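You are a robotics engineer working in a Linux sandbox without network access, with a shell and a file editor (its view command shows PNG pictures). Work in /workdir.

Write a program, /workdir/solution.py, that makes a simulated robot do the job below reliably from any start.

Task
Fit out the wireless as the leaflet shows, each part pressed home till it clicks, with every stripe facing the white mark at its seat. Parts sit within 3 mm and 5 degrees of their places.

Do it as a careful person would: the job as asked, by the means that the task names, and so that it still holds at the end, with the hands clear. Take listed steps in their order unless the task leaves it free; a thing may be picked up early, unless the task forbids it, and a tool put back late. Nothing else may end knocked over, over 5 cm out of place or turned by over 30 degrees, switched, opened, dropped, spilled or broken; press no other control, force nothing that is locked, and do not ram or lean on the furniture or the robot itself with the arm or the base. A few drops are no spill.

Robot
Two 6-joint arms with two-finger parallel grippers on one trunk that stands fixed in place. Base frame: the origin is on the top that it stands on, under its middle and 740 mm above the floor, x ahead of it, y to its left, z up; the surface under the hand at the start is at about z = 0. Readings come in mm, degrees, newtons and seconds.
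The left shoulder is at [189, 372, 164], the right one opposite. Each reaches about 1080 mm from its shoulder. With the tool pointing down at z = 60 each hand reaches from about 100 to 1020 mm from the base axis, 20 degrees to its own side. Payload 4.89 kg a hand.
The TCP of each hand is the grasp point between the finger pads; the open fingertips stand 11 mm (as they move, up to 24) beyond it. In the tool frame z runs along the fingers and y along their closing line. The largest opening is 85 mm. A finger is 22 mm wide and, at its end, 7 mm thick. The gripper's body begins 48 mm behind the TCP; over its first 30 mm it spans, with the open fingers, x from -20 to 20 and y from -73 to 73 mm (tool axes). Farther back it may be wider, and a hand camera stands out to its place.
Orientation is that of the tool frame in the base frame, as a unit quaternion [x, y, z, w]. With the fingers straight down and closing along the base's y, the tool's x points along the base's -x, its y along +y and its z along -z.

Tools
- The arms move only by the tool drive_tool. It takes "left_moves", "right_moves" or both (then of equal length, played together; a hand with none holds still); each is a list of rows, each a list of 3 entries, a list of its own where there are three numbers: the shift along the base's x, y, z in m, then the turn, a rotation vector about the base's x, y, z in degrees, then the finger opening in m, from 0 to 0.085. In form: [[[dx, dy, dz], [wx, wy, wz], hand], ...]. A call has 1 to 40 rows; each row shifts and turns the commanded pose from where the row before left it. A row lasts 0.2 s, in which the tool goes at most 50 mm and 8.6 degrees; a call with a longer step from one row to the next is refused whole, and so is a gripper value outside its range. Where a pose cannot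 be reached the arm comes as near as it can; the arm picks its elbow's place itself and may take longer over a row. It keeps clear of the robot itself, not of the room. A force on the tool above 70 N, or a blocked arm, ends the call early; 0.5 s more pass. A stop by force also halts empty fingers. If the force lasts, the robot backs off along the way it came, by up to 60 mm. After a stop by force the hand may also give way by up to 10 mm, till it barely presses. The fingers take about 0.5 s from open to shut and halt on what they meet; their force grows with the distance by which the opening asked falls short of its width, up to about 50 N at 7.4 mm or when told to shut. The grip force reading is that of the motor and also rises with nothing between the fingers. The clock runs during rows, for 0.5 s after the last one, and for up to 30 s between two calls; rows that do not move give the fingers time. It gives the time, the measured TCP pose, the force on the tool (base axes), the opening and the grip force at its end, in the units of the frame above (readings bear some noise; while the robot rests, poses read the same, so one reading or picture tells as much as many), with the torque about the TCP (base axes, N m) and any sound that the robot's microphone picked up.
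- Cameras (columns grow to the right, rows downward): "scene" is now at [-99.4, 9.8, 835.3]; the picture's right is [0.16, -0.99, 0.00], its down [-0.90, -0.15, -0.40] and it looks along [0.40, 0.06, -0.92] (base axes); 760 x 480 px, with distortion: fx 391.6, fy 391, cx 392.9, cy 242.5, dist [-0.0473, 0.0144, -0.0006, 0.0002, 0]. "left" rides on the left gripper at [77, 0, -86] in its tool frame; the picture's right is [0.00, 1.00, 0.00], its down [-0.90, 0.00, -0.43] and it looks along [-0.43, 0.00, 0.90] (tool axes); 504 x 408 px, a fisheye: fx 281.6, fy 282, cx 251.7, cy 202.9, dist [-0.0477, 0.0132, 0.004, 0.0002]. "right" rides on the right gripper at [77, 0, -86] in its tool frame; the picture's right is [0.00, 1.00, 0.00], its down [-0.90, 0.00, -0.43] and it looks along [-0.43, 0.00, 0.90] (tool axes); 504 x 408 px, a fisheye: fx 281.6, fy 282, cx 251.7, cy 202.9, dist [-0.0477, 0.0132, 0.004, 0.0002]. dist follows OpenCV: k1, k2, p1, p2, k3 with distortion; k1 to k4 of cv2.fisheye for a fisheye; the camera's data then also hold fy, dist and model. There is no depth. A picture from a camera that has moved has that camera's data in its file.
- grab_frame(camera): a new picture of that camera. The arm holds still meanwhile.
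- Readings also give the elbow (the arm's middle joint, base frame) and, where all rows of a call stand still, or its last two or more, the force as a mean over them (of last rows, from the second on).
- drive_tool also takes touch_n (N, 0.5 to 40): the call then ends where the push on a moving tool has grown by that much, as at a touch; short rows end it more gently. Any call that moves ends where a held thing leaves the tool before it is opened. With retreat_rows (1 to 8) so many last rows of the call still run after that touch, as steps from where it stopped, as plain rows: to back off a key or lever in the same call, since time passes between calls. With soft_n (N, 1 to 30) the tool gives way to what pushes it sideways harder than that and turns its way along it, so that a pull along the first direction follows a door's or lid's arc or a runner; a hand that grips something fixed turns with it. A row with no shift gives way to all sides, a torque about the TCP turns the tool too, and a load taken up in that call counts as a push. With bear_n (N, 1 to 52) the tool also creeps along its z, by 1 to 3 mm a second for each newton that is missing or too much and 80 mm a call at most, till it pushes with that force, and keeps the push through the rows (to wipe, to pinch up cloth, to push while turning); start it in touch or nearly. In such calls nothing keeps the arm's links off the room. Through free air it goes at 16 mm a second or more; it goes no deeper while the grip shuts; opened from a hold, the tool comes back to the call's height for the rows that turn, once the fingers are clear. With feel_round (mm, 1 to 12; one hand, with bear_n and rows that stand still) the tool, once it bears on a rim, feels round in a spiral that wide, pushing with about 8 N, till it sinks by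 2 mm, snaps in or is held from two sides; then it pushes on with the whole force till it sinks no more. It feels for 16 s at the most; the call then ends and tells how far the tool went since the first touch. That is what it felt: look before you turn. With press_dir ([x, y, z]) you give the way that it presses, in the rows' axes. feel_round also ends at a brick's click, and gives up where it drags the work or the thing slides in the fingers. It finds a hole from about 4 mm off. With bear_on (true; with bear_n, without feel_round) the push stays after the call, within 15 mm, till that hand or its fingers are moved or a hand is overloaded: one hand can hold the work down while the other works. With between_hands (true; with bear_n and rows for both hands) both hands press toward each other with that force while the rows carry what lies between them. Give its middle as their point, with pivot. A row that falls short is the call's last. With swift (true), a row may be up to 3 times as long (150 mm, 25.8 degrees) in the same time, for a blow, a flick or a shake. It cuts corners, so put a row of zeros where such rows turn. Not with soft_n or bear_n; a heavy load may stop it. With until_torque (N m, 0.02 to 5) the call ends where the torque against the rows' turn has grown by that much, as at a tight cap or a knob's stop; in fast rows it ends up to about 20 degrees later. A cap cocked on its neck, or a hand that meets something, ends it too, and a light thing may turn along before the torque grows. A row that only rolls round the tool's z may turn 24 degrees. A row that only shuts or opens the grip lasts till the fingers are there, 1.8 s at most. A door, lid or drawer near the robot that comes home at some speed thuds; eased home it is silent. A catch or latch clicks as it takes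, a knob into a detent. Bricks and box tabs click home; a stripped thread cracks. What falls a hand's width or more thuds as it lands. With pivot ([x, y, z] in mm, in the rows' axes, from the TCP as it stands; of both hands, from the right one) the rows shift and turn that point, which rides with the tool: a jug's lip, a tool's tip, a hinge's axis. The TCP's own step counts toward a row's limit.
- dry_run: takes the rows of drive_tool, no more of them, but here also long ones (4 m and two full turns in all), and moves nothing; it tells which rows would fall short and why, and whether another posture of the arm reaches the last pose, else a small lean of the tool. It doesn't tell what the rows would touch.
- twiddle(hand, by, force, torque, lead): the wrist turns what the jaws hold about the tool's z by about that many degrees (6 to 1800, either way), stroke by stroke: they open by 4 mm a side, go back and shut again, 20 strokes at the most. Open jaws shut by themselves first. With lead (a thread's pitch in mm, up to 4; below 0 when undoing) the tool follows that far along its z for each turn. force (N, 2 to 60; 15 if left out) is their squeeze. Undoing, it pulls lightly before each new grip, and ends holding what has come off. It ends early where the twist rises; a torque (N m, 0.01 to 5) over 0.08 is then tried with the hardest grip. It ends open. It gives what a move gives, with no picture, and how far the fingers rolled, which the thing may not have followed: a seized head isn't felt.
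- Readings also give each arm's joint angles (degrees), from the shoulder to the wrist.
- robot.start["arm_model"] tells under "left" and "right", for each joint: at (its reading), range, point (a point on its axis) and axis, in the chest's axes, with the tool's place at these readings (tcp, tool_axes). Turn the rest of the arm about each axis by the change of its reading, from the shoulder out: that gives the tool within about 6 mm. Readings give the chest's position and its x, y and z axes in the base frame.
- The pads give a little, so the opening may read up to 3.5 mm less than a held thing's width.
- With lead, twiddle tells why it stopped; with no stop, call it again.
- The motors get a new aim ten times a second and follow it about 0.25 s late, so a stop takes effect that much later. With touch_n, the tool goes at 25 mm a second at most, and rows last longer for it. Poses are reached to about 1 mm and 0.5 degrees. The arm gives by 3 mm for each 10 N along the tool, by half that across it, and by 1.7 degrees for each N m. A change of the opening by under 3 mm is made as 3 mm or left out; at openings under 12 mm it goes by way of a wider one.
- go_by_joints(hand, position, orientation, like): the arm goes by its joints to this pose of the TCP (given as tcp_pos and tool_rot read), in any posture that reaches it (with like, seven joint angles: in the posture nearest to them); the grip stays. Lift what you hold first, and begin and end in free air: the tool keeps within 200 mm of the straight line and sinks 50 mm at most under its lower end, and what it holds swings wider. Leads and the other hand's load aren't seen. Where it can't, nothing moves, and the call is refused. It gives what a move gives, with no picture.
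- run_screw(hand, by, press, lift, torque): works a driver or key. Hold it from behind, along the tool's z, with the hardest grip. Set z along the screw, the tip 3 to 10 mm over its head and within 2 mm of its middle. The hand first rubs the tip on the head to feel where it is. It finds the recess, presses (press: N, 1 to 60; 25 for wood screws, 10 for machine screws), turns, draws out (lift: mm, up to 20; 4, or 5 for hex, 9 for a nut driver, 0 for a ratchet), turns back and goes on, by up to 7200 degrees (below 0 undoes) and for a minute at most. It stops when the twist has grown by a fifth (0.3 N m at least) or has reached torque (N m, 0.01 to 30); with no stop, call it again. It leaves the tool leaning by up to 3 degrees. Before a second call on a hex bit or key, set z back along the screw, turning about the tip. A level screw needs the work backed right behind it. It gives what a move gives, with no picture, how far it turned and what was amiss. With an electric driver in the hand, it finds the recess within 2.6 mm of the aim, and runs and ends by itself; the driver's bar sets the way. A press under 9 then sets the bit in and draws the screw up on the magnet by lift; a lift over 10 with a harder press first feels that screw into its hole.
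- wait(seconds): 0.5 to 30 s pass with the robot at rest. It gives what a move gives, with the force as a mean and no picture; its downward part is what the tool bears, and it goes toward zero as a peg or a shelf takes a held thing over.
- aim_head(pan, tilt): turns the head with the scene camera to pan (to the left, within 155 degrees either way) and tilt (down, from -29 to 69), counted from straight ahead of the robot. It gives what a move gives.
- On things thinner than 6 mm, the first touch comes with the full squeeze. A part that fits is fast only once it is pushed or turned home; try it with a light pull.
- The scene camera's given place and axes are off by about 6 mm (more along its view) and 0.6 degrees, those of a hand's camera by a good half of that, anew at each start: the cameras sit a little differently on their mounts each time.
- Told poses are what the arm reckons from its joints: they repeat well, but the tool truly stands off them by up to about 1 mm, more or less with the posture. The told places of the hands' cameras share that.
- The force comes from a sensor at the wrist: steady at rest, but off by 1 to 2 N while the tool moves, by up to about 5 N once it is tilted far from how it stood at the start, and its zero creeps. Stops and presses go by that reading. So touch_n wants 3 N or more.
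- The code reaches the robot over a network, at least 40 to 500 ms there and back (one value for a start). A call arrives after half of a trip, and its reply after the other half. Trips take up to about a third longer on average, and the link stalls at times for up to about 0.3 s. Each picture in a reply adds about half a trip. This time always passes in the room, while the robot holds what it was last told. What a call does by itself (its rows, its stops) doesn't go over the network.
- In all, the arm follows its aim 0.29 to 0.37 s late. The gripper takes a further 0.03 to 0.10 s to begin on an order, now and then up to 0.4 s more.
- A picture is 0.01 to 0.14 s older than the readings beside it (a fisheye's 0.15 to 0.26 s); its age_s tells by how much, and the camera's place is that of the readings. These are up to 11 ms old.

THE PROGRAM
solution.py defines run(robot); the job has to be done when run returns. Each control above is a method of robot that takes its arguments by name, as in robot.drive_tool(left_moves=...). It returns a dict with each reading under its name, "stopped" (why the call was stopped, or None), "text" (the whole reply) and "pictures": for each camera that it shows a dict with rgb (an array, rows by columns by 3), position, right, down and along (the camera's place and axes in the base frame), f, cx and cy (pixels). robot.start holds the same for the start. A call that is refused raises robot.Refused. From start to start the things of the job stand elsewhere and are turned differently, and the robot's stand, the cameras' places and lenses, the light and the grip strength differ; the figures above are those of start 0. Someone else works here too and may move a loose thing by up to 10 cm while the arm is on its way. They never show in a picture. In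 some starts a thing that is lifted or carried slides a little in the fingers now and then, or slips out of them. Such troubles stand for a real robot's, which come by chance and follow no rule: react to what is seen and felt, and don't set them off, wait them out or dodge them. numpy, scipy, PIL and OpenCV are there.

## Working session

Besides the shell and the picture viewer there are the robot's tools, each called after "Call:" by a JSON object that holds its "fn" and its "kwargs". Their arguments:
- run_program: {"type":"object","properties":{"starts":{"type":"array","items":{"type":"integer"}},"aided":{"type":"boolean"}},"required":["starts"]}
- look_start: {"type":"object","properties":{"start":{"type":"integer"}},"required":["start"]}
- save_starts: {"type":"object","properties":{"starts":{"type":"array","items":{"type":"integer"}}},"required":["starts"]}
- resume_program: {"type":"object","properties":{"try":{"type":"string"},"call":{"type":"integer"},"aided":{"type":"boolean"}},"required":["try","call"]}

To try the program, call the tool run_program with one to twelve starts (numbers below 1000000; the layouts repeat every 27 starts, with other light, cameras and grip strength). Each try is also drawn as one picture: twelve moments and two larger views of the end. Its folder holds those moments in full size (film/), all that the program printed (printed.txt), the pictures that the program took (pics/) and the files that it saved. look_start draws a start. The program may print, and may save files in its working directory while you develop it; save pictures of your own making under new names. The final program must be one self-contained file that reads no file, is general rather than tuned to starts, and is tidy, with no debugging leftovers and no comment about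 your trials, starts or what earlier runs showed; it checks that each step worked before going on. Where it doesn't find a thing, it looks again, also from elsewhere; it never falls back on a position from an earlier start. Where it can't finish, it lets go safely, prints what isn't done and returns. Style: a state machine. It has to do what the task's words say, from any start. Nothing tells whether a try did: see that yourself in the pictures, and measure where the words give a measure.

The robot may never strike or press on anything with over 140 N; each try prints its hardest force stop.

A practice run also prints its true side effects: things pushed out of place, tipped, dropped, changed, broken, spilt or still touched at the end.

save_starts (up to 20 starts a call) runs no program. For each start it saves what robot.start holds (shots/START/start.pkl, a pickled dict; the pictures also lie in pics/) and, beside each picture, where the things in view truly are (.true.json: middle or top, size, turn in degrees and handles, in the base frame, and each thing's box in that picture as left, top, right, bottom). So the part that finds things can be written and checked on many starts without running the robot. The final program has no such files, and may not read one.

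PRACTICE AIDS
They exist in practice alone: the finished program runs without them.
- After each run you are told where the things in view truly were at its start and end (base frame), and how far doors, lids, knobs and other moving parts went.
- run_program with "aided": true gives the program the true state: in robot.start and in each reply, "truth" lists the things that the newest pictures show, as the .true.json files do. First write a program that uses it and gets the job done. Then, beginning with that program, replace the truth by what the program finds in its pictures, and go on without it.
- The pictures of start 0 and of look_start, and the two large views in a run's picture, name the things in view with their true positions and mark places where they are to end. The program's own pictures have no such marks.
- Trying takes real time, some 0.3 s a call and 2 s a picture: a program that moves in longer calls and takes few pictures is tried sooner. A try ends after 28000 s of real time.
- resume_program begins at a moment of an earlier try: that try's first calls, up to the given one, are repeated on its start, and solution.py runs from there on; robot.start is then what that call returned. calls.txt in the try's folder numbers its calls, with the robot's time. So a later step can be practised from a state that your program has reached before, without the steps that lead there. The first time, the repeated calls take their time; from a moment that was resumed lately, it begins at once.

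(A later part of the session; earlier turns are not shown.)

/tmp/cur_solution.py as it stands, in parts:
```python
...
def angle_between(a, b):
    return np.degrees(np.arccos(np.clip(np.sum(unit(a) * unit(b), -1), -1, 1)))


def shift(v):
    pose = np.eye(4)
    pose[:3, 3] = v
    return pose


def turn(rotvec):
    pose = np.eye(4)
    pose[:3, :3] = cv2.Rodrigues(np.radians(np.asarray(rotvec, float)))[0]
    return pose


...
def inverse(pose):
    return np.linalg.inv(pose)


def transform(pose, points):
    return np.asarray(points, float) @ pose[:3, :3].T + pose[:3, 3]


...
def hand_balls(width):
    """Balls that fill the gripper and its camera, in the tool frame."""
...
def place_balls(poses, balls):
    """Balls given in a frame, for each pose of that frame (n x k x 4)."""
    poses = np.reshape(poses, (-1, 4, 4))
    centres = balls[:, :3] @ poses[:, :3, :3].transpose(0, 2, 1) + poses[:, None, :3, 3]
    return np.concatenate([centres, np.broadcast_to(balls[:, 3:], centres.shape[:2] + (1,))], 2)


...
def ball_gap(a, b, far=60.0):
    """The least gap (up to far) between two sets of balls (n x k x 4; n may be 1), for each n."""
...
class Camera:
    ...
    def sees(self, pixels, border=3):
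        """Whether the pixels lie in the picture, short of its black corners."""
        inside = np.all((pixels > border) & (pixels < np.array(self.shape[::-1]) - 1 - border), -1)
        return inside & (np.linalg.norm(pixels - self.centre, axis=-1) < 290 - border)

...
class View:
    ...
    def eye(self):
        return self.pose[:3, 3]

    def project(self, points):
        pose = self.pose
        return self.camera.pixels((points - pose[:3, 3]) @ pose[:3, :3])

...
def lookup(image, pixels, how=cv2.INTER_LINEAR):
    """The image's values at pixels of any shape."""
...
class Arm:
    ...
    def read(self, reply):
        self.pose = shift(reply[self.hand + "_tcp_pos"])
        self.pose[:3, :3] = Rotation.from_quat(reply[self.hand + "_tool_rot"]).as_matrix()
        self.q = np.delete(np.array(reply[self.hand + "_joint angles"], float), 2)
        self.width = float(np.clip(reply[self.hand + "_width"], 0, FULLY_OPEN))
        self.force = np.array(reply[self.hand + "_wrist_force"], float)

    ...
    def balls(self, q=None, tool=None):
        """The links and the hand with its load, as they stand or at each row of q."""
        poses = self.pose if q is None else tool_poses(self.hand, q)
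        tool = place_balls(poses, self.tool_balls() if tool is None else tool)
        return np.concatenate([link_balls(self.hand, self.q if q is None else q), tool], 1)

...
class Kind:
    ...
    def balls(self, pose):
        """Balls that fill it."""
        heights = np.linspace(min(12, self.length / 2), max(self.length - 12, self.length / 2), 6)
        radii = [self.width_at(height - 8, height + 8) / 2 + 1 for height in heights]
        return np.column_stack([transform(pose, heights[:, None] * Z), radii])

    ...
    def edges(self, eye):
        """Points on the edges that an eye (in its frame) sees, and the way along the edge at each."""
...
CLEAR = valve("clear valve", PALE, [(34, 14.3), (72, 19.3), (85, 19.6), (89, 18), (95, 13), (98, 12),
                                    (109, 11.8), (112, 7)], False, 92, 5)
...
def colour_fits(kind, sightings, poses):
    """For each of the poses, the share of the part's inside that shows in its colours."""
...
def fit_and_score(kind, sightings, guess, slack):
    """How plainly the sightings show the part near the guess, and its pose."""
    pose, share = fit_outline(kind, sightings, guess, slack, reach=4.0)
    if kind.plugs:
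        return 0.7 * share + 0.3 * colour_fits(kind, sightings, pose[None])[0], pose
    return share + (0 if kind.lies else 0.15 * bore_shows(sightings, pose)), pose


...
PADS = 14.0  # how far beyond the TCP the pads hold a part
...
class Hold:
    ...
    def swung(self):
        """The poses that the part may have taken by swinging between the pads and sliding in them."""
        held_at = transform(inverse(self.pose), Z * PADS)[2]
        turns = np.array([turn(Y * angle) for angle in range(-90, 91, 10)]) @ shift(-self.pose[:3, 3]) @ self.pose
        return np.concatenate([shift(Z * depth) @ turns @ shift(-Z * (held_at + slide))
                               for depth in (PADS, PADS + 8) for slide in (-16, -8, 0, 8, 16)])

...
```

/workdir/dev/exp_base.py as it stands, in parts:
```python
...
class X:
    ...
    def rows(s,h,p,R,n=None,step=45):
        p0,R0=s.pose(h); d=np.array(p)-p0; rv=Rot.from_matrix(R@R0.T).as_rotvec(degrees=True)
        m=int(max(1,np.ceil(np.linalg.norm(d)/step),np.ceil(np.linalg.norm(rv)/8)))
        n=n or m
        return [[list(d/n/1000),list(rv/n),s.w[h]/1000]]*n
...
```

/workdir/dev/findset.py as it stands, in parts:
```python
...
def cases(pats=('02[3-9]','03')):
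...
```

```bash
cd /workdir && cat src/j_grips.py && cat src/c_arm.py
```

```text
# ---------------------------------------------------------------- choosing grips and places

APPROACH = 70.0  # the straight way along the fingers to a grip
RELEASE = 8.0  # how much the fingers open to let a seated part go
ALL_ROUND = spins(range(0, 360, 6))


@dataclass
class Grip:
    """A way to hold a part: the tool's pose in the part's frame, and the hand's opening on the way there."""
    tool: np.ndarray
    width: float
    opening: float
    cost: float = 0.0


def cross_grip(kind, height, side, flip=False, pitch=0.0, depth=10.0):
    """The fingers come from this side of the part and reach past its axis by depth."""
    width = kind.width_at(height - 10, height + 10)
    tips = frame(Z * height, -heading(side), Z if flip else -Z) @ turn(Y * pitch) @ shift(Z * depth)
    tool = tips @ shift(-Z * fingertip(width))
    return Grip(tool, width, width + 22, 4 * flip + 0.25 * abs(pitch) + 1.6 * (10 - depth))


def top_grip(kind, roll, pitch=0.0):
    """The fingers come from the part's top; a pitch turns the hand about the middle of what they hold."""
    width = kind.width_at(kind.hold - 22, kind.hold + 12)
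    tool = frame(Z * (kind.hold - 16), -Z, heading(roll)) @ turn(Y * pitch) @ shift(-Z * (16 + 0.15 * abs(pitch)))
    return Grip(tool, width, width + 20, 0.8 * abs(pitch))


def foot_height(kind):
    """Where a part is best held crosswise."""
    return 23.0 if kind.plugs else 17.0


@lru_cache(3)
def pick_grips(kind, top_free, balanced=False):
    """The grips for a part that rests on the bench; with top_free, those that leave its top to the other hand.

    They favour its foot; without top_free, or if balanced, its middle.
    """
    if kind.lies:
        best, grips = foot_height(kind) if top_free and not balanced else kind.length / 2, []
        heights = np.arange(foot_height(kind) - 6, kind.hold - 36, 6) if top_free else np.arange(15, kind.hold - 4, 8)
        sides, pitches = (0, -12, 12, -24, 24), (0, -15, 15, -30, 30, -45, 45)
        for height, side, *rest in itertools.product(heights, sides, (False, True), pitches, (10, 5)):
            grips.append(cross_grip(kind, height, side, *rest))
            grips[-1].cost += 0.4 * abs(side) + (0.6 if top_free else 0.15) * abs(height - best)
    else:
        grips = [top_grip(kind, roll, pitch) for roll in range(0, 360, 10) for pitch in (0, -12, 12, -24, 24, -36, 36)]
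    return with_openings(grips)


def with_openings(grips):
    """Each of the grips, with the hand opened wide and, for tight places, less so."""
    spares = [(22, 0, 0), (12, 0, 4), (12, -3, 6), (12, 3, 6), (6, 0, 10)]  # opening beyond the width, offset, cost
    return [Grip(grip.tool @ shift(Y * aside), grip.width, grip.width + spare, grip.cost + cost)
            for grip in grips for spare, aside, cost in spares]


def landings(kind, held):
    """Poses at the origin in which a held part can be set down, the best first; if need be it touches with an edge."""
    for slope in (0, -12, 12, -24, 24, -36, 36) if kind.lies else (0, -15, -30, -42, kind.side_lean - 90):
        poses = kind.resting(0, 0, 0, slope) @ ALL_ROUND
        yield poses[np.argmin((poses @ inverse(held))[:, 2, 2])]


def turning_grips(part):
    """The grips across a toppled part that lean so far that the hand can set it down turned toward its usual rest."""
    kind, grips = part.kind, []
    heights = [SKIRT / 2] if kind is DIAL else kind.length / 2 + np.array([0, -4, 4])
    for height, *rest in itertools.product(heights, (False, True), range(-75, 76, 15), (10, 5, 2)):
        grip = cross_grip(kind, height, 0, *rest)
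        for landing in landings(kind, inverse(grip.tool)):
            tool, left = landing @ grip.tool, kind.askew(landing)
            lowest = bounds(place_balls(tool, hand_balls(grip.width)))[0][0, 2]
            if left < kind.askew(part.pose) - 40 and lowest > 1.5 and angle_between(tool[:3, 2], -Z) < 50:
                grips += [replace(grip, tool=spin @ grip.tool, cost=grip.cost + left) for spin in ALL_ROUND[::3]]
                break
    return with_openings(grips)


def plan_pick(arms, bench, part, grips, useful=None, least_gap=2.0, favoured=None):
    """The arm and the grip that take a resting part best, or None; useful(arm, grip) may rule some out."""
    tools = part.pose @ np.array([grip.tool for grip in grips])
    solids = bench.solids(but=[part])
    floor, others, own = solids[:1], solids[1:], part.kind.solids(part.pose)
    options = [(arm, arm.reach(tools, APPROACH)) for arm in arms]
    costs = [grip.cost - 4 * (grip is favoured) for grip in grips]
    costs = np.concatenate([arm.travel_cost(q) / 100 + costs for arm, q in options])
    order = np.argsort(costs)[:np.isfinite(costs).sum()]
    best_cost, best = np.inf, None
    for begin in range(0, len(order), 200):
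        batch = order[begin:begin + 200]
        if costs[batch[0]] > best_cost:
            break
        chosen = batch % len(grips)
        opened = np.array([hand_balls(grips[i].opening) for i in chosen])
        shut = np.array([hand_balls(grips[i].width) for i in chosen])
        for balls in (opened, shut):
            balls[..., :3] = balls[..., :3] @ tools[chosen, :3, :3].transpose(0, 2, 1) + tools[chosen, None, :3, 3]
        gap = np.minimum(solid_gap(opened, others, 12.0), solid_gap(opened, own, 12.0) + 4)
        good = (gap > least_gap) & (solid_gap(shut, floor) > 1.5)
        for i, (arm, q) in enumerate(options):
            tried = good & (batch // len(grips) == i)
            if tried.any():
                good[tried] = arm.spare_room(arm.balls(q[chosen[tried]], hand_balls(0)), solids) > 0
        total = np.where(good, costs[batch] + 0.5 * np.maximum(9 - gap, 0) ** 2, np.inf)
        for k in np.argsort(total):
            if total[k] >= best_cost:
                break
            (arm, _), grip = options[batch[k] // len(grips)], grips[chosen[k]]
            way = arm.reach(tools[chosen[k]] @ np.array([shift(-Z * back) for back in (0, 12, 30, APPROACH)]))
            hand = hand_balls(grip.opening)
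            if arm.fits(way, solids, min(least_gap, 1.0), hand).all():
                cost = total[k] + max(12 - arm.room_to_robot(arm.balls(way, hand)).min(), 0)
                if cost < best_cost and (not useful or useful(arm, grip)):
                    best_cost, best = cost, (arm, grip)
    return best


def seat_costs(arm, bench, tools, width, hover, least_gap):
    """The cost of each of the tool poses over a seat; infinite where the arm can't come down to it from the hover."""
    solids, hand = bench.solids(), hand_balls(width + RELEASE)
    q = [arm.reach(shift(Z * height) @ tools) for height in (0, hover / 3, hover)]
    good = np.abs(q[0] - q[2]).max(1) < 60
    for postures in q:
        good[good] = ~np.isnan(postures[good, 0])
        if good.any():
            good[good] = arm.fits(postures[good], solids, least_gap, hand)
    costs = np.full(len(tools), np.inf)
    if good.any():
        gap = solid_gap(place_balls(tools[good], hand), solids, 15.0)
        costs[good] = arm.travel_cost(q[2][good]) + 60 * (15 - gap)
    return costs


def meeting_poses(bench, upper):
    """Poses in mid-air for a part whose top leans toward the upper arm, and what speaks against each."""
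    places = np.array(list(itertools.product((230, 310, 390), range(-300, 301, 100), (120, 180, 250))), float)
    places = places[solid_gap(np.insert(places, 3, 0, 1)[:, None], bench.solids(), 99.0) > 65]
    axes = np.concatenate([-leaning(lean, upper.side * np.array([50, 70, 90, 115, 140])) for lean in (30, 45, 60)])
    turns = (np.array([frame(0 * Z, axis) for axis in axes])[:, None] @ spins(range(0, 360, 20))).reshape(-1, 4, 4)
    poses = np.tile(turns, (len(places), 1, 1))
    poses[:, :3, 3] = np.repeat(places, len(turns), 0)
    over_case = case_solids(bench.case)[0].distance(poses[:, :3, 3] * [1, 1, 0]) < 50
    return poses, 2 * poses[:, 2, 3] + 500 * over_case + 5 * np.abs(angle_between(poses[:, :3, 2], Z) - 45)


def plan_pass(giver, bench, held, grips, upper):
    """Ways to pass a part on: its pose in mid-air and the taker's grip, the best first."""
    taker, solids = giver.other, bench.solids()
    giving = place_balls(inverse(held), np.concatenate([hand_balls(giver.width), hand_balls(giver.width + 22)]))
    backs = np.array([shift(-Z * back) for back in (0, 20, 45)])
    gaps = [ball_gap(place_balls(grip.tool @ backs, hand_balls(grip.opening)), giving).min() for grip in grips]
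    grips = [(grip, 30 * grip.cost + 60 * max(12 - gap, 0)) for grip, gap in zip(grips, gaps) if gap > 3]
    if not grips:
        return
    poses, costs = meeting_poses(bench, upper)
    tools = poses @ inverse(held)
    q = giver.reach(tools, APPROACH)
    keep = ~np.isnan(q[:, 0]) & (tools[:, 2, 2] < -0.4)
    poses, q, costs = poses[keep], q[keep], costs[keep] + giver.travel_cost(q[keep])
    taking = np.concatenate([taker.reach(poses @ grip.tool, APPROACH) for grip, _ in grips])
    total = np.concatenate([costs + cost for _, cost in grips]) + taker.travel_cost(taking)
    total[np.concatenate([poses @ grip.tool for grip, _ in grips])[:, 2, 2] > -0.4] = np.inf
    hand, apart = hand_balls(grips[0][0].opening), ARMS_GAP + max(giver.caution, taker.caution)

    def test(batch):
        gives, takes = q[batch % len(q)], taking[batch]
        good = giver.fits(gives, solids, TRANSIT_GAP) & taker.fits(takes, solids, TRANSIT_GAP, hand)
        if good.any():
            a, b = giver.balls(gives[good]), taker.balls(takes[good], hand)
            backed = [arm.reach(tool_poses(arm.hand, at[good]) @ shift(-Z * APPROACH))
                      for arm, at in ((giver, gives), (taker, takes))]
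            good[good] = ((np.minimum(ball_gap(a[:, :ALL_LINKS], b), ball_gap(a, b[:, :ALL_LINKS])) > apart)
                          & giver.fits(backed[0], solids, 15) & taker.fits(backed[1], solids, 15, hand))
        return good

    for i in in_order(total, test, 4000):
        yield poses[i % len(q)], grips[i // len(q)][0]


def plan_resting(arm, bench, kind, held):
    """Poses on free wood where the arm can lay a part down, the best first."""
    places = grid(np.arange(200, 481, 35), np.arange(-450, 451, 35), 20).reshape(-1, 3)
    solids = bench.solids()
    room = solid_gap(np.insert(places, 3, 0, 1)[:, None], solids[1:] + TRUNK, 110.0)
    places = places[np.argsort(0.05 * np.abs(places[:, 1]) - room)[:12]]
    places = np.array([upright([x, y, 0], yaw) for x, y, _ in places for yaw in range(0, 360, 30)])
    hand = hand_balls(arm.width + 16)
    for landing in landings(kind, held):
        poses = places @ landing
        tools = poses @ inverse(held)
        q = arm.reach(tools, APPROACH)
        gaps = solid_gap(place_balls(tools, np.concatenate([hand, arm.load])), solids[1:], 50.0)
        q[gaps < 10] = np.nan
        for i in in_order(arm.travel_cost(q) - 40 * gaps, lambda batch: arm.fits(q[batch], solids, 1.0, hand)):
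            yield poses[i]


# ---------------------------------------------------------------- the robot's body

SHOULDER = np.array([60.0, -420.0, 164.0])  # of the right arm; the left is its mirror image
UPPER_ARM, FOREARM, WRIST_SIDE, WRIST_LINK, TOOL_LENGTH = 425.0, 392.0, 134.0, 100.0, 242.0
JOINT_LOW = np.array([-120.0, -70.0, 12.0, -60.0, 16.0, -172.0])
JOINT_HIGH = np.array([120.0, 95.0, 161.0, 230.0, 164.0, 172.0])
JOINT_TRAVEL = np.array([9.0, 10.0, 7.0, 4.0, 4.0, 1.6])  # mm that a degree moves the arm
FULLY_OPEN = 85.0


def mirror(hand, poses):
    flip = np.array([1.0, -1.0 if hand == "left" else 1.0, 1.0, 1.0])
    return poses * flip[:, None] * flip


def arm_chain(q):
    """Joint places, the sideways axis and the tool poses of a right arm at angles q (n x 6)."""
    j1, j2, j3, j4, j5, j6 = np.radians(q).T[..., None]
    out = np.cos(j1) * X + np.sin(j1) * Y
    side = np.cos(j1) * Y - np.sin(j1) * X
    pitch = j2 + j3 - j4
    link = np.cos(pitch) * out - np.sin(pitch) * Z
    elbow = SHOULDER + UPPER_ARM * (np.sin(j2) * out + np.cos(j2) * Z)
    wrist = elbow + FOREARM * (np.sin(j2 + j3) * out + np.cos(j2 + j3) * Z)
    centre = wrist + WRIST_SIDE * side + WRIST_LINK * link
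    z = np.cos(j5) * side - np.sin(j5) * (np.sin(pitch) * out + np.cos(pitch) * Z)
    x = -np.cos(j6) * link - np.sin(j6) * np.cross(z, link)
    poses = np.tile(np.eye(4), (len(q), 1, 1))
    poses[:, :3] = np.stack([x, np.cross(z, x), z, centre + TOOL_LENGTH * z], 2)
    return elbow, wrist, centre, side, poses


def tool_poses(hand, q):
    return mirror(hand, arm_chain(np.atleast_2d(q))[-1])


def joint_angles(hand, poses):
    """Elbow-up joint angles (n x 6) for tool poses; a row is NaN where there are none."""
    poses = mirror(hand, np.reshape(poses, (-1, 4, 4)))
    x, z = poses[:, :3, 0], poses[:, :3, 2]
    centre = poses[:, :3, 3] - TOOL_LENGTH * z - SHOULDER
    with np.errstate(invalid="ignore"):
        reach = np.sqrt(centre[:, 0] ** 2 + centre[:, 1] ** 2 - WRIST_SIDE ** 2)
        j1 = np.radians(wrap(bearing(centre))) - np.arctan2(WRIST_SIDE, reach)
        out = heading(np.degrees(j1))
        side = np.cross(Z, out)
        j5 = np.arccos(np.sum(z * side, 1))
        pitch = np.arctan2(-np.sum(z * out, 1), -z[:, 2])
        link = np.cos(pitch)[:, None] * out - np.sin(pitch)[:, None] * Z
        j6 = np.arctan2(-np.sum(x * np.cross(z, link), 1), -np.sum(x * link, 1))
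        far, high = reach - WRIST_LINK * np.cos(pitch), centre[:, 2] + WRIST_LINK * np.sin(pitch)
        j3 = np.arccos((far ** 2 + high ** 2 - UPPER_ARM ** 2 - FOREARM ** 2) / (2 * UPPER_ARM * FOREARM))
        j2 = np.arctan2(far, high) - np.arctan2(FOREARM * np.sin(j3), UPPER_ARM + FOREARM * np.cos(j3))
    q = np.degrees(np.stack([j1, j2, j3, j2 + j3 - pitch, j5, j6], 1))
    q[~(np.all((q >= JOINT_LOW) & (q <= JOINT_HIGH), 1) & (reach > 40))] = np.nan
    return q


def beads(a, b, count, radius):
    """Balls (x, y, z, radius) in a row from a to b."""
    share = np.linspace(0, 1, count)[:, None]
    centres = np.asarray(a, float)[..., None, :] * (1 - share) + np.asarray(b, float)[..., None, :] * share
    return np.concatenate([centres, np.full(centres.shape[:-1] + (1,), radius)], -1)


def link_balls(hand, q):
    """Balls that fill the arm's links (n x k x 4); the first NEAR_LINKS end at the elbow."""
    elbow, wrist, centre, side, poses = arm_chain(np.atleast_2d(q))
    z = poses[:, :3, 2]
    balls = np.concatenate([
        beads(SHOULDER + 60 * side, SHOULDER + 158 * side, 3, 62),
        beads(SHOULDER + 138 * side, elbow + 138 * side, 10, 53),
        beads(elbow + 27 * side, elbow + 162 * side, 4, 60),
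        beads(elbow + 7 * side, wrist + 7 * side, 10, 42),
        beads(wrist - 13 * side, wrist + (WRIST_SIDE + 8) * side, 5, 45),
        beads(wrist + WRIST_SIDE * side, centre, 4, 43),
        beads(centre - 26 * z, centre + 100 * z, 5, 44)], 1)
    return balls * [1, -1 if hand == "left" else 1, 1, 1]


NEAR_LINKS, FAR_LINKS, ALL_LINKS = 13, 24, 41


def fingertip(width):
    """How far the fingertips stand beyond the TCP at this opening."""
    return 11.0 + np.sqrt(57.15 ** 2 - (width / 2 - 4.9) ** 2) - 43.04


@lru_cache(200)
def hand_balls(width):
    """Balls that fill the gripper and its camera, in the tool frame."""
    tip, inner = fingertip(width), width / 2
    knuckle = np.array([0, inner + 25.7, tip - 51])
    finger = [beads([x, inner + 3.5, tip - 3.5], [x, inner + 3.5, tip - 34], 6, 3.5) for x in (-7.8, -2.6, 2.6, 7.8)]
    for x in (-3.5, 3.5):
        finger.append(beads([x, inner + 8, tip - 11], [x, inner + 8, tip - 32], 4, 5.6))
        finger.append(beads([x, inner + 13, tip - 39], knuckle + 2 * x * X, 3, 6.5))
        finger.append(beads(knuckle + 2 * x * X, [2 * x, 62, -88], 5, 10.0))
        finger.append(beads([3 * x, inner + 10, tip - 46], [3 * x, 13, -75], 4, 8.0))
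    finger = np.concatenate(finger)
    body = [beads([0, -28, -70], [0, 28, -70], 3, 22.0), beads([0, -45, -92], [0, 45, -92], 2, 20.0),
            beads([0, 0, -104], [0, 0, -135], 2, 42.0), beads([42, 0, -135], [78, 0, -105], 3, 16.0),
            beads([80, 0, -96], [80, 0, -96], 1, 23.0), beads([-40, 0, -128], [-40, 0, -128], 1, 18.0)]
    return np.concatenate([finger, finger * [1, -1, 1, 1]] + body)


def place_balls(poses, balls):
    """Balls given in a frame, for each pose of that frame (n x k x 4)."""
    poses = np.reshape(poses, (-1, 4, 4))
    centres = balls[:, :3] @ poses[:, :3, :3].transpose(0, 2, 1) + poses[:, None, :3, 3]
    return np.concatenate([centres, np.broadcast_to(balls[:, 3:], centres.shape[:2] + (1,))], 2)


def bounds(balls):
    return (balls[..., :3] - balls[..., 3:]).min(-2), (balls[..., :3] + balls[..., 3:]).max(-2)


def near_balls(balls, others, far):
    """Those of the balls (n x k x 4) that come near the others in any of the n arrangements."""
    low, high = bounds(others)
    reach = balls[..., 3:] + far
    near = (balls[..., :3] > low[:, None] - reach) & (balls[..., :3] < high[:, None] + reach)
    return balls[:, near.all(2).any(0)]


def ball_gap(a, b, far=60.0):
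    """The least gap (up to far) between two sets of balls (n x k x 4; n may be 1), for each n."""
    count = max(len(a), len(b))
    a, b = near_balls(a, b, far), near_balls(b, a, far)
    gap = np.full(count, far)
    if a.size and b.size:
        a, b = (np.broadcast_to(c.astype(np.float32), (count,) + c.shape[1:]) for c in (a, b))
        size = max(1, 500000 // (a.shape[1] * b.shape[1]))
        for i in range(0, count, size):
            p, q = a[i:i + size], b[i:i + size]
            square = (np.sum(p[..., :3] ** 2, 2)[..., None] + np.sum(q[..., :3] ** 2, 2)[:, None]
                      - 2 * p[..., :3] @ q[..., :3].transpose(0, 2, 1))
            gap[i:i + size] = (np.sqrt(np.abs(square)) - p[..., 3:] - q[:, None, :, 3]).min((1, 2))
    return np.minimum(gap, far)


@dataclass
class Solid:
    """A box, or a cylinder along z, about the origin of its pose."""
    pose: np.ndarray
    half: tuple
    round: bool = False

    def distance(self, points):
        p = np.abs((points - self.pose[:3, 3]) @ self.pose[:3, :3])
        if self.round:
            p = np.stack([np.hypot(p[..., 0], p[..., 1]), p[..., 2]], -1) - self.half[1:]
        else:
            p = p - self.half
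        return np.linalg.norm(np.maximum(p, 0), axis=-1) + np.minimum(p.max(-1), 0)

    def hides(self, eye, points):
        """Whether the box stands between the eye and the points."""
        start = (points - self.pose[:3, 3]) @ self.pose[:3, :3]
        way = (eye - points) @ self.pose[:3, :3] + 1e-9
        middle, spread = -start / way, np.abs(self.half / way)
        enter, leave = (middle - spread).max(-1), (middle + spread).min(-1)
        return (enter < leave) & (leave > 0) & (enter < 1)


def box(pose, centre, size):
    return Solid(pose @ shift(centre), tuple(np.array(size) / 2))


def cylinder(pose, low, high, radius):
    return Solid(pose @ shift(Z * (low + high) / 2), (radius, radius, (high - low) / 2), True)


def solid_gap(balls, solids, far=60.0):
    """The least gap (up to far) between balls (n x k x 4) and solids, for each n."""
    gap = np.full(len(balls), far)
    low, high = bounds(balls)
    for solid in solids:
        centre, extent = solid.pose[:3, 3], np.abs(solid.pose[:3, :3]) @ solid.half
        near = np.all((low < centre + extent + far) & (high > centre - extent - far), 1)
        if near.any():
            gaps = solid.distance(balls[near, :, :3]) - balls[near, :, 3]
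            gap[near] = np.minimum(gap[near], gaps.min(1))
    return gap


def column(hand):
    foot = shift([SHOULDER[0], SHOULDER[1] * (-1 if hand == "left" else 1), 0])
    return [cylinder(foot, 0, 100, 76), cylinder(foot, 0, 240, 62)]


MAST = [cylinder(np.eye(4), 0, 30, 40), cylinder(frame([10, 0, 0], [-0.23, 0, 1]), 0, 880, 25),
        box(np.eye(4), [-125, 0, 850], [130, 100, 110])]
TRUNK = column("left") + column("right") + MAST
COLUMN_BALLS = np.concatenate([beads([60, y, 25], [60, y, 190], 7, 60) for y in (-420, 420)]
                              + [beads([15, 0, 30], [-60, 0, 400], 9, 38)])
```

```bash
cd /workdir && cat > /tmp/t/fs2.py <<'E'
__name__='x'
exec(open('/workdir/dev/findset.py').read())
def visible(k,S,p):
    r=[]
    for v,tool in S:
        W=tool@p; pts=transform(W,k.edges(transform(inverse(W),v.eye))[0]); px=v.project(pts)
        r.append(v.camera.sees(px,6)&(lookup(v.blocked,px,cv2.INTER_NEAREST)>np.linalg.norm(pts-v.eye,axis=1)+20))
    return np.concatenate(r).mean()
palm=hand_balls(30)[None,-12:]
out=[]
for name,i,h,S,err in cases():
    k=h.kind; own=h.pose; rows=[]
    g=h.swung(); gap=ball_gap(place_balls(g,k.balls(np.eye(4))),palm); cf=colour_fits(k,S,g)
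    keep=np.nonzero(gap>0)[0]
    for j in [-1]+list(keep[np.argsort(-cf[keep])][:24]):
        G=own if j<0 else g[j]; sc,p=fit_and_score(k,S,G,(4,4,6,6,6))
        rows.append((j,sc,visible(k,S,p),ball_gap(k.balls(p)[None],palm)[0],angle_between(p[:3,2],own[:3,2]),err(p),cf[j] if j>=0 else 0,gap[j]))
    R=np.array(rows); out.append((name,i,k.name,R))
    good=R[R[:,5]<8]; bad=R[R[:,5]>=12]
    def f(r): return f'{r[1]:.2f} vis {r[2]:.2f} gap {r[3]:.0f} sw {r[4]:.0f} err {r[5]:.0f}'
    print(name,i,k.name[:6],len(keep),'| good',f(good[good[:,1].argmax()]) if len(good) else '-', 'rank',[n for n,r in enumerate(R[1:]) if r[5]<8][:2],'| bad',f(bad[bad[:,1].argmax()]) if len(bad) else '-',flush=True)
pickle.dump(out,open('/tmp/t/fs2.pkl','wb'))
E
time python3 /tmp/t/fs2.py
```

```text
023_start45 77 green  190 | good 0.82 vis 0.52 gap 46 sw 4 err 2 rank [0, 1] | bad 0.53 vis 0.61 gap 43 sw 6 err 21
023_start46 42 grey v 166 | good 0.89 vis 0.84 gap 49 sw 60 err 1 rank [0, 1] | bad 0.43 vis 0.80 gap 42 sw 81 err 15
023_start46 49 grey v 162 | good 0.95 vis 0.82 gap 41 sw 100 err 1 rank [0, 1] | bad 0.53 vis 0.83 gap 46 sw 86 err 12
023_start48 66 clear  161 | good 0.61 vis 0.67 gap 46 sw 1 err 1 rank [3, 7] | bad 0.47 vis 0.66 gap 41 sw 16 err 16
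023_start49 66 clear  158 | good 0.66 vis 0.69 gap 46 sw 3 err 1 rank [21, 23] | bad 0.51 vis 0.71 gap 45 sw 16 err 13
023_start50 52 blue v 165 | good 0.76 vis 0.85 gap 52 sw 59 err 2 rank [0, 1] | bad 0.55 vis 0.81 gap 46 sw 73 err 16
023_start50 57 blue v 165 | good 0.93 vis 0.84 gap 52 sw 60 err 1 rank [0, 1] | bad 0.49 vis 0.65 gap 32 sw 70 err 24
023_start50 133 can 175 | good 0.71 vis 0.87 gap 35 sw 1 err 1 rank [0, 1] | bad 0.44 vis 0.71 gap 35 sw 11 err 15
023_start51 70 clear  161 | good 0.68 vis 0.64 gap 46 sw 4 err 3 rank [14, 16] | bad 0.47 vis 0.58 gap 40 sw 16 err 17
023_start52 67 clear  161 | good 0.55 vis 0.66 gap 46 sw 4 err 2 rank [23] | bad 0.60 vis 0.29 gap -5 sw 64 err 58
023_start52 76 clear  142 | good 0.67 vis 0.59 gap 42 sw 9 err 4 rank [] | bad 0.54 vis 0.69 gap 41 sw 17 err 13
023_start52 103 orange 190 | good 0.83 vis 0.49 gap 45 sw 1 err 2 rank [0, 2] | bad 0.71 vis 0.38 gap 31 sw 18 err 15
025_start53 81 can 175 | good 0.97 vis 0.86 gap 57 sw 52 err 1 rank [6, 8] | bad 0.56 vis 0.79 gap 44 sw 53 err 17
026_start59 104 orange 189 | good 0.72 vis 0.39 gap 36 sw 3 err 3 rank [0, 1] | bad 0.46 vis 0.48 gap 45 sw 34 err 26
026_start60 20 red va 174 | good 0.89 vis 0.82 gap 50 sw 21 err 1 rank [0, 1] | bad 0.70 vis 0.70 gap 47 sw 21 err 13
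026_start61 56 grey v 166 | good 0.86 vis 0.84 gap 52 sw 47 err 1 rank [0, 1] | bad 0.45 vis 0.63 gap 33 sw 63 err 21
026_start61 85 clear  162 | good 0.78 vis 0.69 gap 45 sw 2 err 2 rank [13, 14] | bad 0.60 vis 0.40 gap -1 sw 66 err 55
026_start62 66 clear  161 | good 0.59 vis 0.67 gap 46 sw 4 err 2 rank [13, 20] | bad 0.53 vis 0.57 gap 40 sw 15 err 16
026_start63 53 blue v 165 | good 0.93 vis 0.79 gap 44 sw 73 err 2 rank [0, 1] | bad 0.45 vis 0.78 gap 44 sw 56 err 12
026_start63 71 clear  159 | good 0.58 vis 0.62 gap 44 sw 3 err 2 rank [23] | bad 0.54 vis 0.31 gap -3 sw 63 err 55
026_start63 110 can 175 | good 0.75 vis 0.81 gap 35 sw 2 err 2 rank [0, 1] | bad 0.47 vis 0.93 gap 36 sw 6 err 16
026_start64 66 clear  161 | good 0.66 vis 0.72 gap 46 sw 0 err 3 rank [1, 2] | bad 0.60 vis 0.65 gap 44 sw 16 err 14
026_start66 73 clear  159 | good 0.66 vis 0.53 gap 46 sw 2 err 2 rank [20] | bad 0.57 vis 0.40 gap 38 sw 14 err 17
027_start69 65 clear  160 | good 0.85 vis 0.68 gap 47 sw 0 err 1 rank [0, 1] | bad 0.61 vis 0.67 gap 43 sw 15 err 14
028_start73 89 orange 190 | good 0.77 vis 0.43 gap 44 sw 8 err 8 rank [0, 2] | bad 0.59 vis 0.67 gap 52 sw 14 err 13
028_start77 110 can 175 | good 0.71 vis 0.80 gap 34 sw 2 err 2 rank [0, 1] | bad 0.51 vis 0.70 gap 34 sw 5 err 19
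029_start86 89 orange 187 | good 0.76 vis 0.38 gap 35 sw 5 err 3 rank [0, 1] | bad 0.50 vis 0.50 gap 43 sw 34 err 24
029_start89 65 clear  159 | good 0.63 vis 0.74 gap 46 sw 1 err 2 rank [] | bad 0.60 vis 0.39 gap -3 sw 62 err 57
030_start91 112 can 171 | good 0.60 vis 0.82 gap 35 sw 1 err 1 rank [5, 9] | bad 0.27 vis 0.74 gap 40 sw 8 err 30
030_start92 170 green  189 | good 0.82 vis 0.67 gap 49 sw 20 err 1 rank [0, 1] | bad 0.66 vis 0.52 gap 35 sw 39 err 14
031_start92 21 red va 173 | good 0.92 vis 0.72 gap 40 sw 60 err 1 rank [0, 1] | bad 0.39 vis 0.64 gap 48 sw 13 err 50
031_start92 119 can 186 | good - rank [] | bad 0.77 vis 0.85 gap 37 sw 1 err 28
032_start107 30 gold v 167 | good 0.83 vis 0.82 gap 45 sw 75 err 3 rank [0, 1] | bad 0.58 vis 0.60 gap 33 sw 80 err 14
032_start107 76 clear  190 | good 0.86 vis 0.76 gap 23 sw 2 err 2 rank [0, 1] | bad 0.44 vis 0.79 gap 40 sw 94 err 57
033_start114 100 can 176 | good 0.66 vis 0.81 gap 36 sw 1 err 2 rank [0, 1] | bad 0.33 vis 0.72 gap 34 sw 11 err 18
033_start116 19 red va 177 | good 0.82 vis 0.81 gap 46 sw 75 err 1 rank [0, 1] | bad 0.54 vis 0.57 gap 28 sw 75 err 20
033_start116 24 red va 188 | good 0.85 vis 0.67 gap 40 sw 62 err 1 rank [2, 3] | bad 0.62 vis 0.60 gap 28 sw 78 err 15
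033_start117 67 clear  159 | good 0.63 vis 0.68 gap 47 sw 0 err 1 rank [18] | bad 0.44 vis 0.41 gap 3 sw 57 err 54
033_start117 105 can 175 | good 0.74 vis 0.81 gap 34 sw 1 err 2 rank [0, 1] | bad 0.24 vis 0.59 gap 7 sw 51 err 41
033_start118 65 clear  161 | good 0.57 vis 0.60 gap 45 sw 2 err 2 rank [17] | bad 0.55 vis 0.57 gap 41 sw 16 err 18
033_start120 68 clear  159 | good 0.56 vis 0.70 gap 47 sw 2 err 1 rank [] | bad 0.47 vis 0.72 gap 43 sw 16 err 14
real	1m48.635s
user	1m25.182s
sys	0m2.300s
```

```bash
cd /workdir && cat > /tmp/t/fs3.py <<'E'
__name__='x'
exec(open('/workdir/dev/findset.py').read())
palm=hand_balls(30)[None,-12:]
out=[]
for name,i,h,S,err in cases():
    k=h.kind
    if k is not CLEAR: continue
    true=h.pose
    for sw in (0,57,-33):
        h.pose=shift(Z*PADS)@turn(Y*sw)@shift(-Z*PADS)@true
        own=h.pose; rows=[]
        g=h.swung(); gap=ball_gap(place_balls(g,k.balls(np.eye(4))),palm); cf=colour_fits(k,S,g)
        keep=np.nonzero(gap>12)[0]
        order=list(keep[np.argsort(-cf[keep])])
        for n,j in enumerate([-1]+order[:70]):
            G=own if j<0 else g[j]; sc,p=fit_and_score(k,S,G,(4,4,6,6,6))
            rows.append((j,sc-0.03*(j>=0),err(p),j%19))
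        R=np.array(rows); out.append((name,i,sw,R))
        def f(R): r=R[R[:,1].argmax()]; return f'{r[1]:.2f}/{r[2]:.0f}'
        per=[0]+[1+np.nonzero(R[1:,3]==a)[0][0] for a in set(R[1:,3])]
        print(name,i,sw,len(keep),'top10',f(R[:11]),'top25',f(R[:26]),'top40',f(R[:41]),'top70',f(R),'perangle',f(R[per]),flush=True)
pickle.dump(out,open('/tmp/t/fs3.pkl','wb'))
E
time python3 /tmp/t/fs3.py
```

```text
023_start48 66 0 151 top10 0.61/1 top25 0.61/1 top40 0.61/1 top70 0.61/1 perangle 0.61/1
023_start48 66 57 190 top10 0.58/1 top25 0.58/1 top40 0.58/1 top70 0.58/1 perangle 0.58/1
023_start48 66 -33 117 top10 0.58/1 top25 0.58/1 top40 0.58/1 top70 0.58/1 perangle 0.58/1
023_start49 66 0 146 top10 0.66/1 top25 0.66/1 top40 0.66/1 top70 0.66/1 perangle 0.66/1
023_start49 66 57 190 top10 0.39/86 top25 0.46/13 top40 0.64/1 top70 0.65/8 perangle 0.63/1
023_start49 66 -33 116 top10 0.63/1 top25 0.64/1 top40 0.65/8 top70 0.65/8 perangle 0.63/1
023_start51 70 0 150 top10 0.68/3 top25 0.68/3 top40 0.68/3 top70 0.68/3 perangle 0.68/3
023_start51 70 57 190 top10 0.41/5 top25 0.64/1 top40 0.64/1 top70 0.64/1 perangle 0.64/1
023_start51 70 -33 117 top10 0.45/33 top25 0.64/1 top40 0.64/1 top70 0.65/1 perangle 0.64/1
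023_start52 67 0 150 top10 0.55/2 top25 0.55/2 top40 0.55/2 top70 0.55/2 perangle 0.55/2
023_start52 67 57 190 top10 0.39/48 top25 0.53/2 top40 0.53/2 top70 0.55/3 perangle 0.53/2
023_start52 67 -33 117 top10 0.53/2 top25 0.53/2 top40 0.55/3 top70 0.55/3 perangle 0.53/2
023_start52 76 0 132 top10 0.67/4 top25 0.67/4 top40 0.67/4 top70 0.67/4 perangle 0.67/4
023_start52 76 57 190 top10 0.32/44 top25 0.45/14 top40 0.58/8 top70 0.64/4 perangle 0.64/4
023_start52 76 -33 114 top10 0.58/8 top25 0.64/4 top40 0.64/4 top70 0.64/4 perangle 0.64/4
026_start61 85 0 152 top10 0.78/2 top25 0.78/2 top40 0.78/2 top70 0.78/2 perangle 0.78/2
026_start61 85 57 190 top10 0.44/47 top25 0.74/2 top40 0.74/2 top70 0.74/2 perangle 0.74/2
026_start61 85 -33 118 top10 0.74/2 top25 0.74/2 top40 0.74/2 top70 0.74/2 perangle 0.74/2
026_start62 66 0 150 top10 0.58/2 top25 0.58/2 top40 0.58/2 top70 0.58/2 perangle 0.58/2
026_start62 66 57 190 top10 0.56/2 top25 0.56/2 top40 0.56/2 top70 0.57/2 perangle 0.56/2
026_start62 66 -33 118 top10 0.56/2 top25 0.56/2 top40 0.57/2 top70 0.57/2 perangle 0.56/2
026_start63 71 0 147 top10 0.56/6 top25 0.56/6 top40 0.56/6 top70 0.56/6 perangle 0.56/6
026_start63 71 57 190 top10 0.34/44 top25 0.37/29 top40 0.55/2 top70 0.55/2 perangle 0.55/2
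026_start63 71 -33 116 top10 0.42/35 top25 0.55/2 top40 0.55/2 top70 0.56/2 perangle 0.55/2
026_start64 66 0 151 top10 0.65/2 top25 0.65/2 top40 0.65/2 top70 0.65/2 perangle 0.65/2
026_start64 66 57 190 top10 0.64/5 top25 0.64/5 top40 0.64/5 top70 0.64/5 perangle 0.64/5
026_start64 66 -33 117 top10 0.64/5 top25 0.64/5 top40 0.64/5 top70 0.64/5 perangle 0.64/5
026_start66 73 0 147 top10 0.66/2 top25 0.66/2 top40 0.66/2 top70 0.66/2 perangle 0.66/2
026_start66 73 57 190 top10 0.51/18 top25 0.63/2 top40 0.63/2 top70 0.63/2 perangle 0.63/2
026_start66 73 -33 118 top10 0.58/25 top25 0.63/2 top40 0.63/2 top70 0.63/2 perangle 0.63/2
027_start69 65 0 149 top10 0.84/1 top25 0.84/1 top40 0.84/1 top70 0.84/1 perangle 0.84/1
027_start69 65 57 190 top10 0.81/1 top25 0.81/1 top40 0.81/1 top70 0.81/1 perangle 0.81/1
027_start69 65 -33 118 top10 0.81/1 top25 0.81/1 top40 0.81/1 top70 0.81/1 perangle 0.81/1
029_start89 65 0 147 top10 0.63/2 top25 0.63/2 top40 0.63/2 top70 0.63/2 perangle 0.63/2
029_start89 65 57 190 top10 0.52/14 top25 0.54/2 top40 0.60/2 top70 0.60/2 perangle 0.60/2
029_start89 65 -33 116 top10 0.54/2 top25 0.60/2 top40 0.60/2 top70 0.60/2 perangle 0.60/2
032_start107 76 0 185 top10 0.86/2 top25 0.86/2 top40 0.86/2 top70 0.86/2 perangle 0.86/2
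032_start107 76 57 178 top10 0.83/2 top25 0.83/2 top40 0.83/2 top70 0.83/2 perangle 0.83/2
032_start107 76 -33 185 top10 0.83/2 top25 0.83/2 top40 0.84/2 top70 0.84/2 perangle 0.83/2
033_start117 67 0 148 top10 0.63/1 top25 0.63/1 top40 0.63/1 top70 0.63/1 perangle 0.63/1
033_start117 67 57 190 top10 0.35/14 top25 0.47/16 top40 0.60/1 top70 0.61/1 perangle 0.60/1
033_start117 67 -33 117 top10 0.47/16 top25 0.60/1 top40 0.61/1 top70 0.61/1 perangle 0.60/1
033_start118 65 0 151 top10 0.56/1 top25 0.60/16 top40 0.60/16 top70 0.60/16 perangle 0.56/1
033_start118 65 57 190 top10 0.37/46 top25 0.54/1 top40 0.60/16 top70 0.60/16 perangle 0.59/16
033_start118 65 -33 117 top10 0.54/1 top25 0.60/16 top40 0.60/16 top70 0.60/16 perangle 0.59/16
033_start120 68 0 147 top10 0.56/1 top25 0.56/1 top40 0.56/1 top70 0.56/1 perangle 0.56/1
033_start120 68 57 190 top10 0.37/26 top25 0.44/14 top40 0.53/6 top70 0.53/36 perangle 0.53/6
033_start120 68 -33 117 top10 0.51/32 top25 0.53/6 top40 0.53/36 top70 0.53/36 perangle 0.53/6
real	3m33.855s
user	3m20.048s
sys	0m1.357s
```

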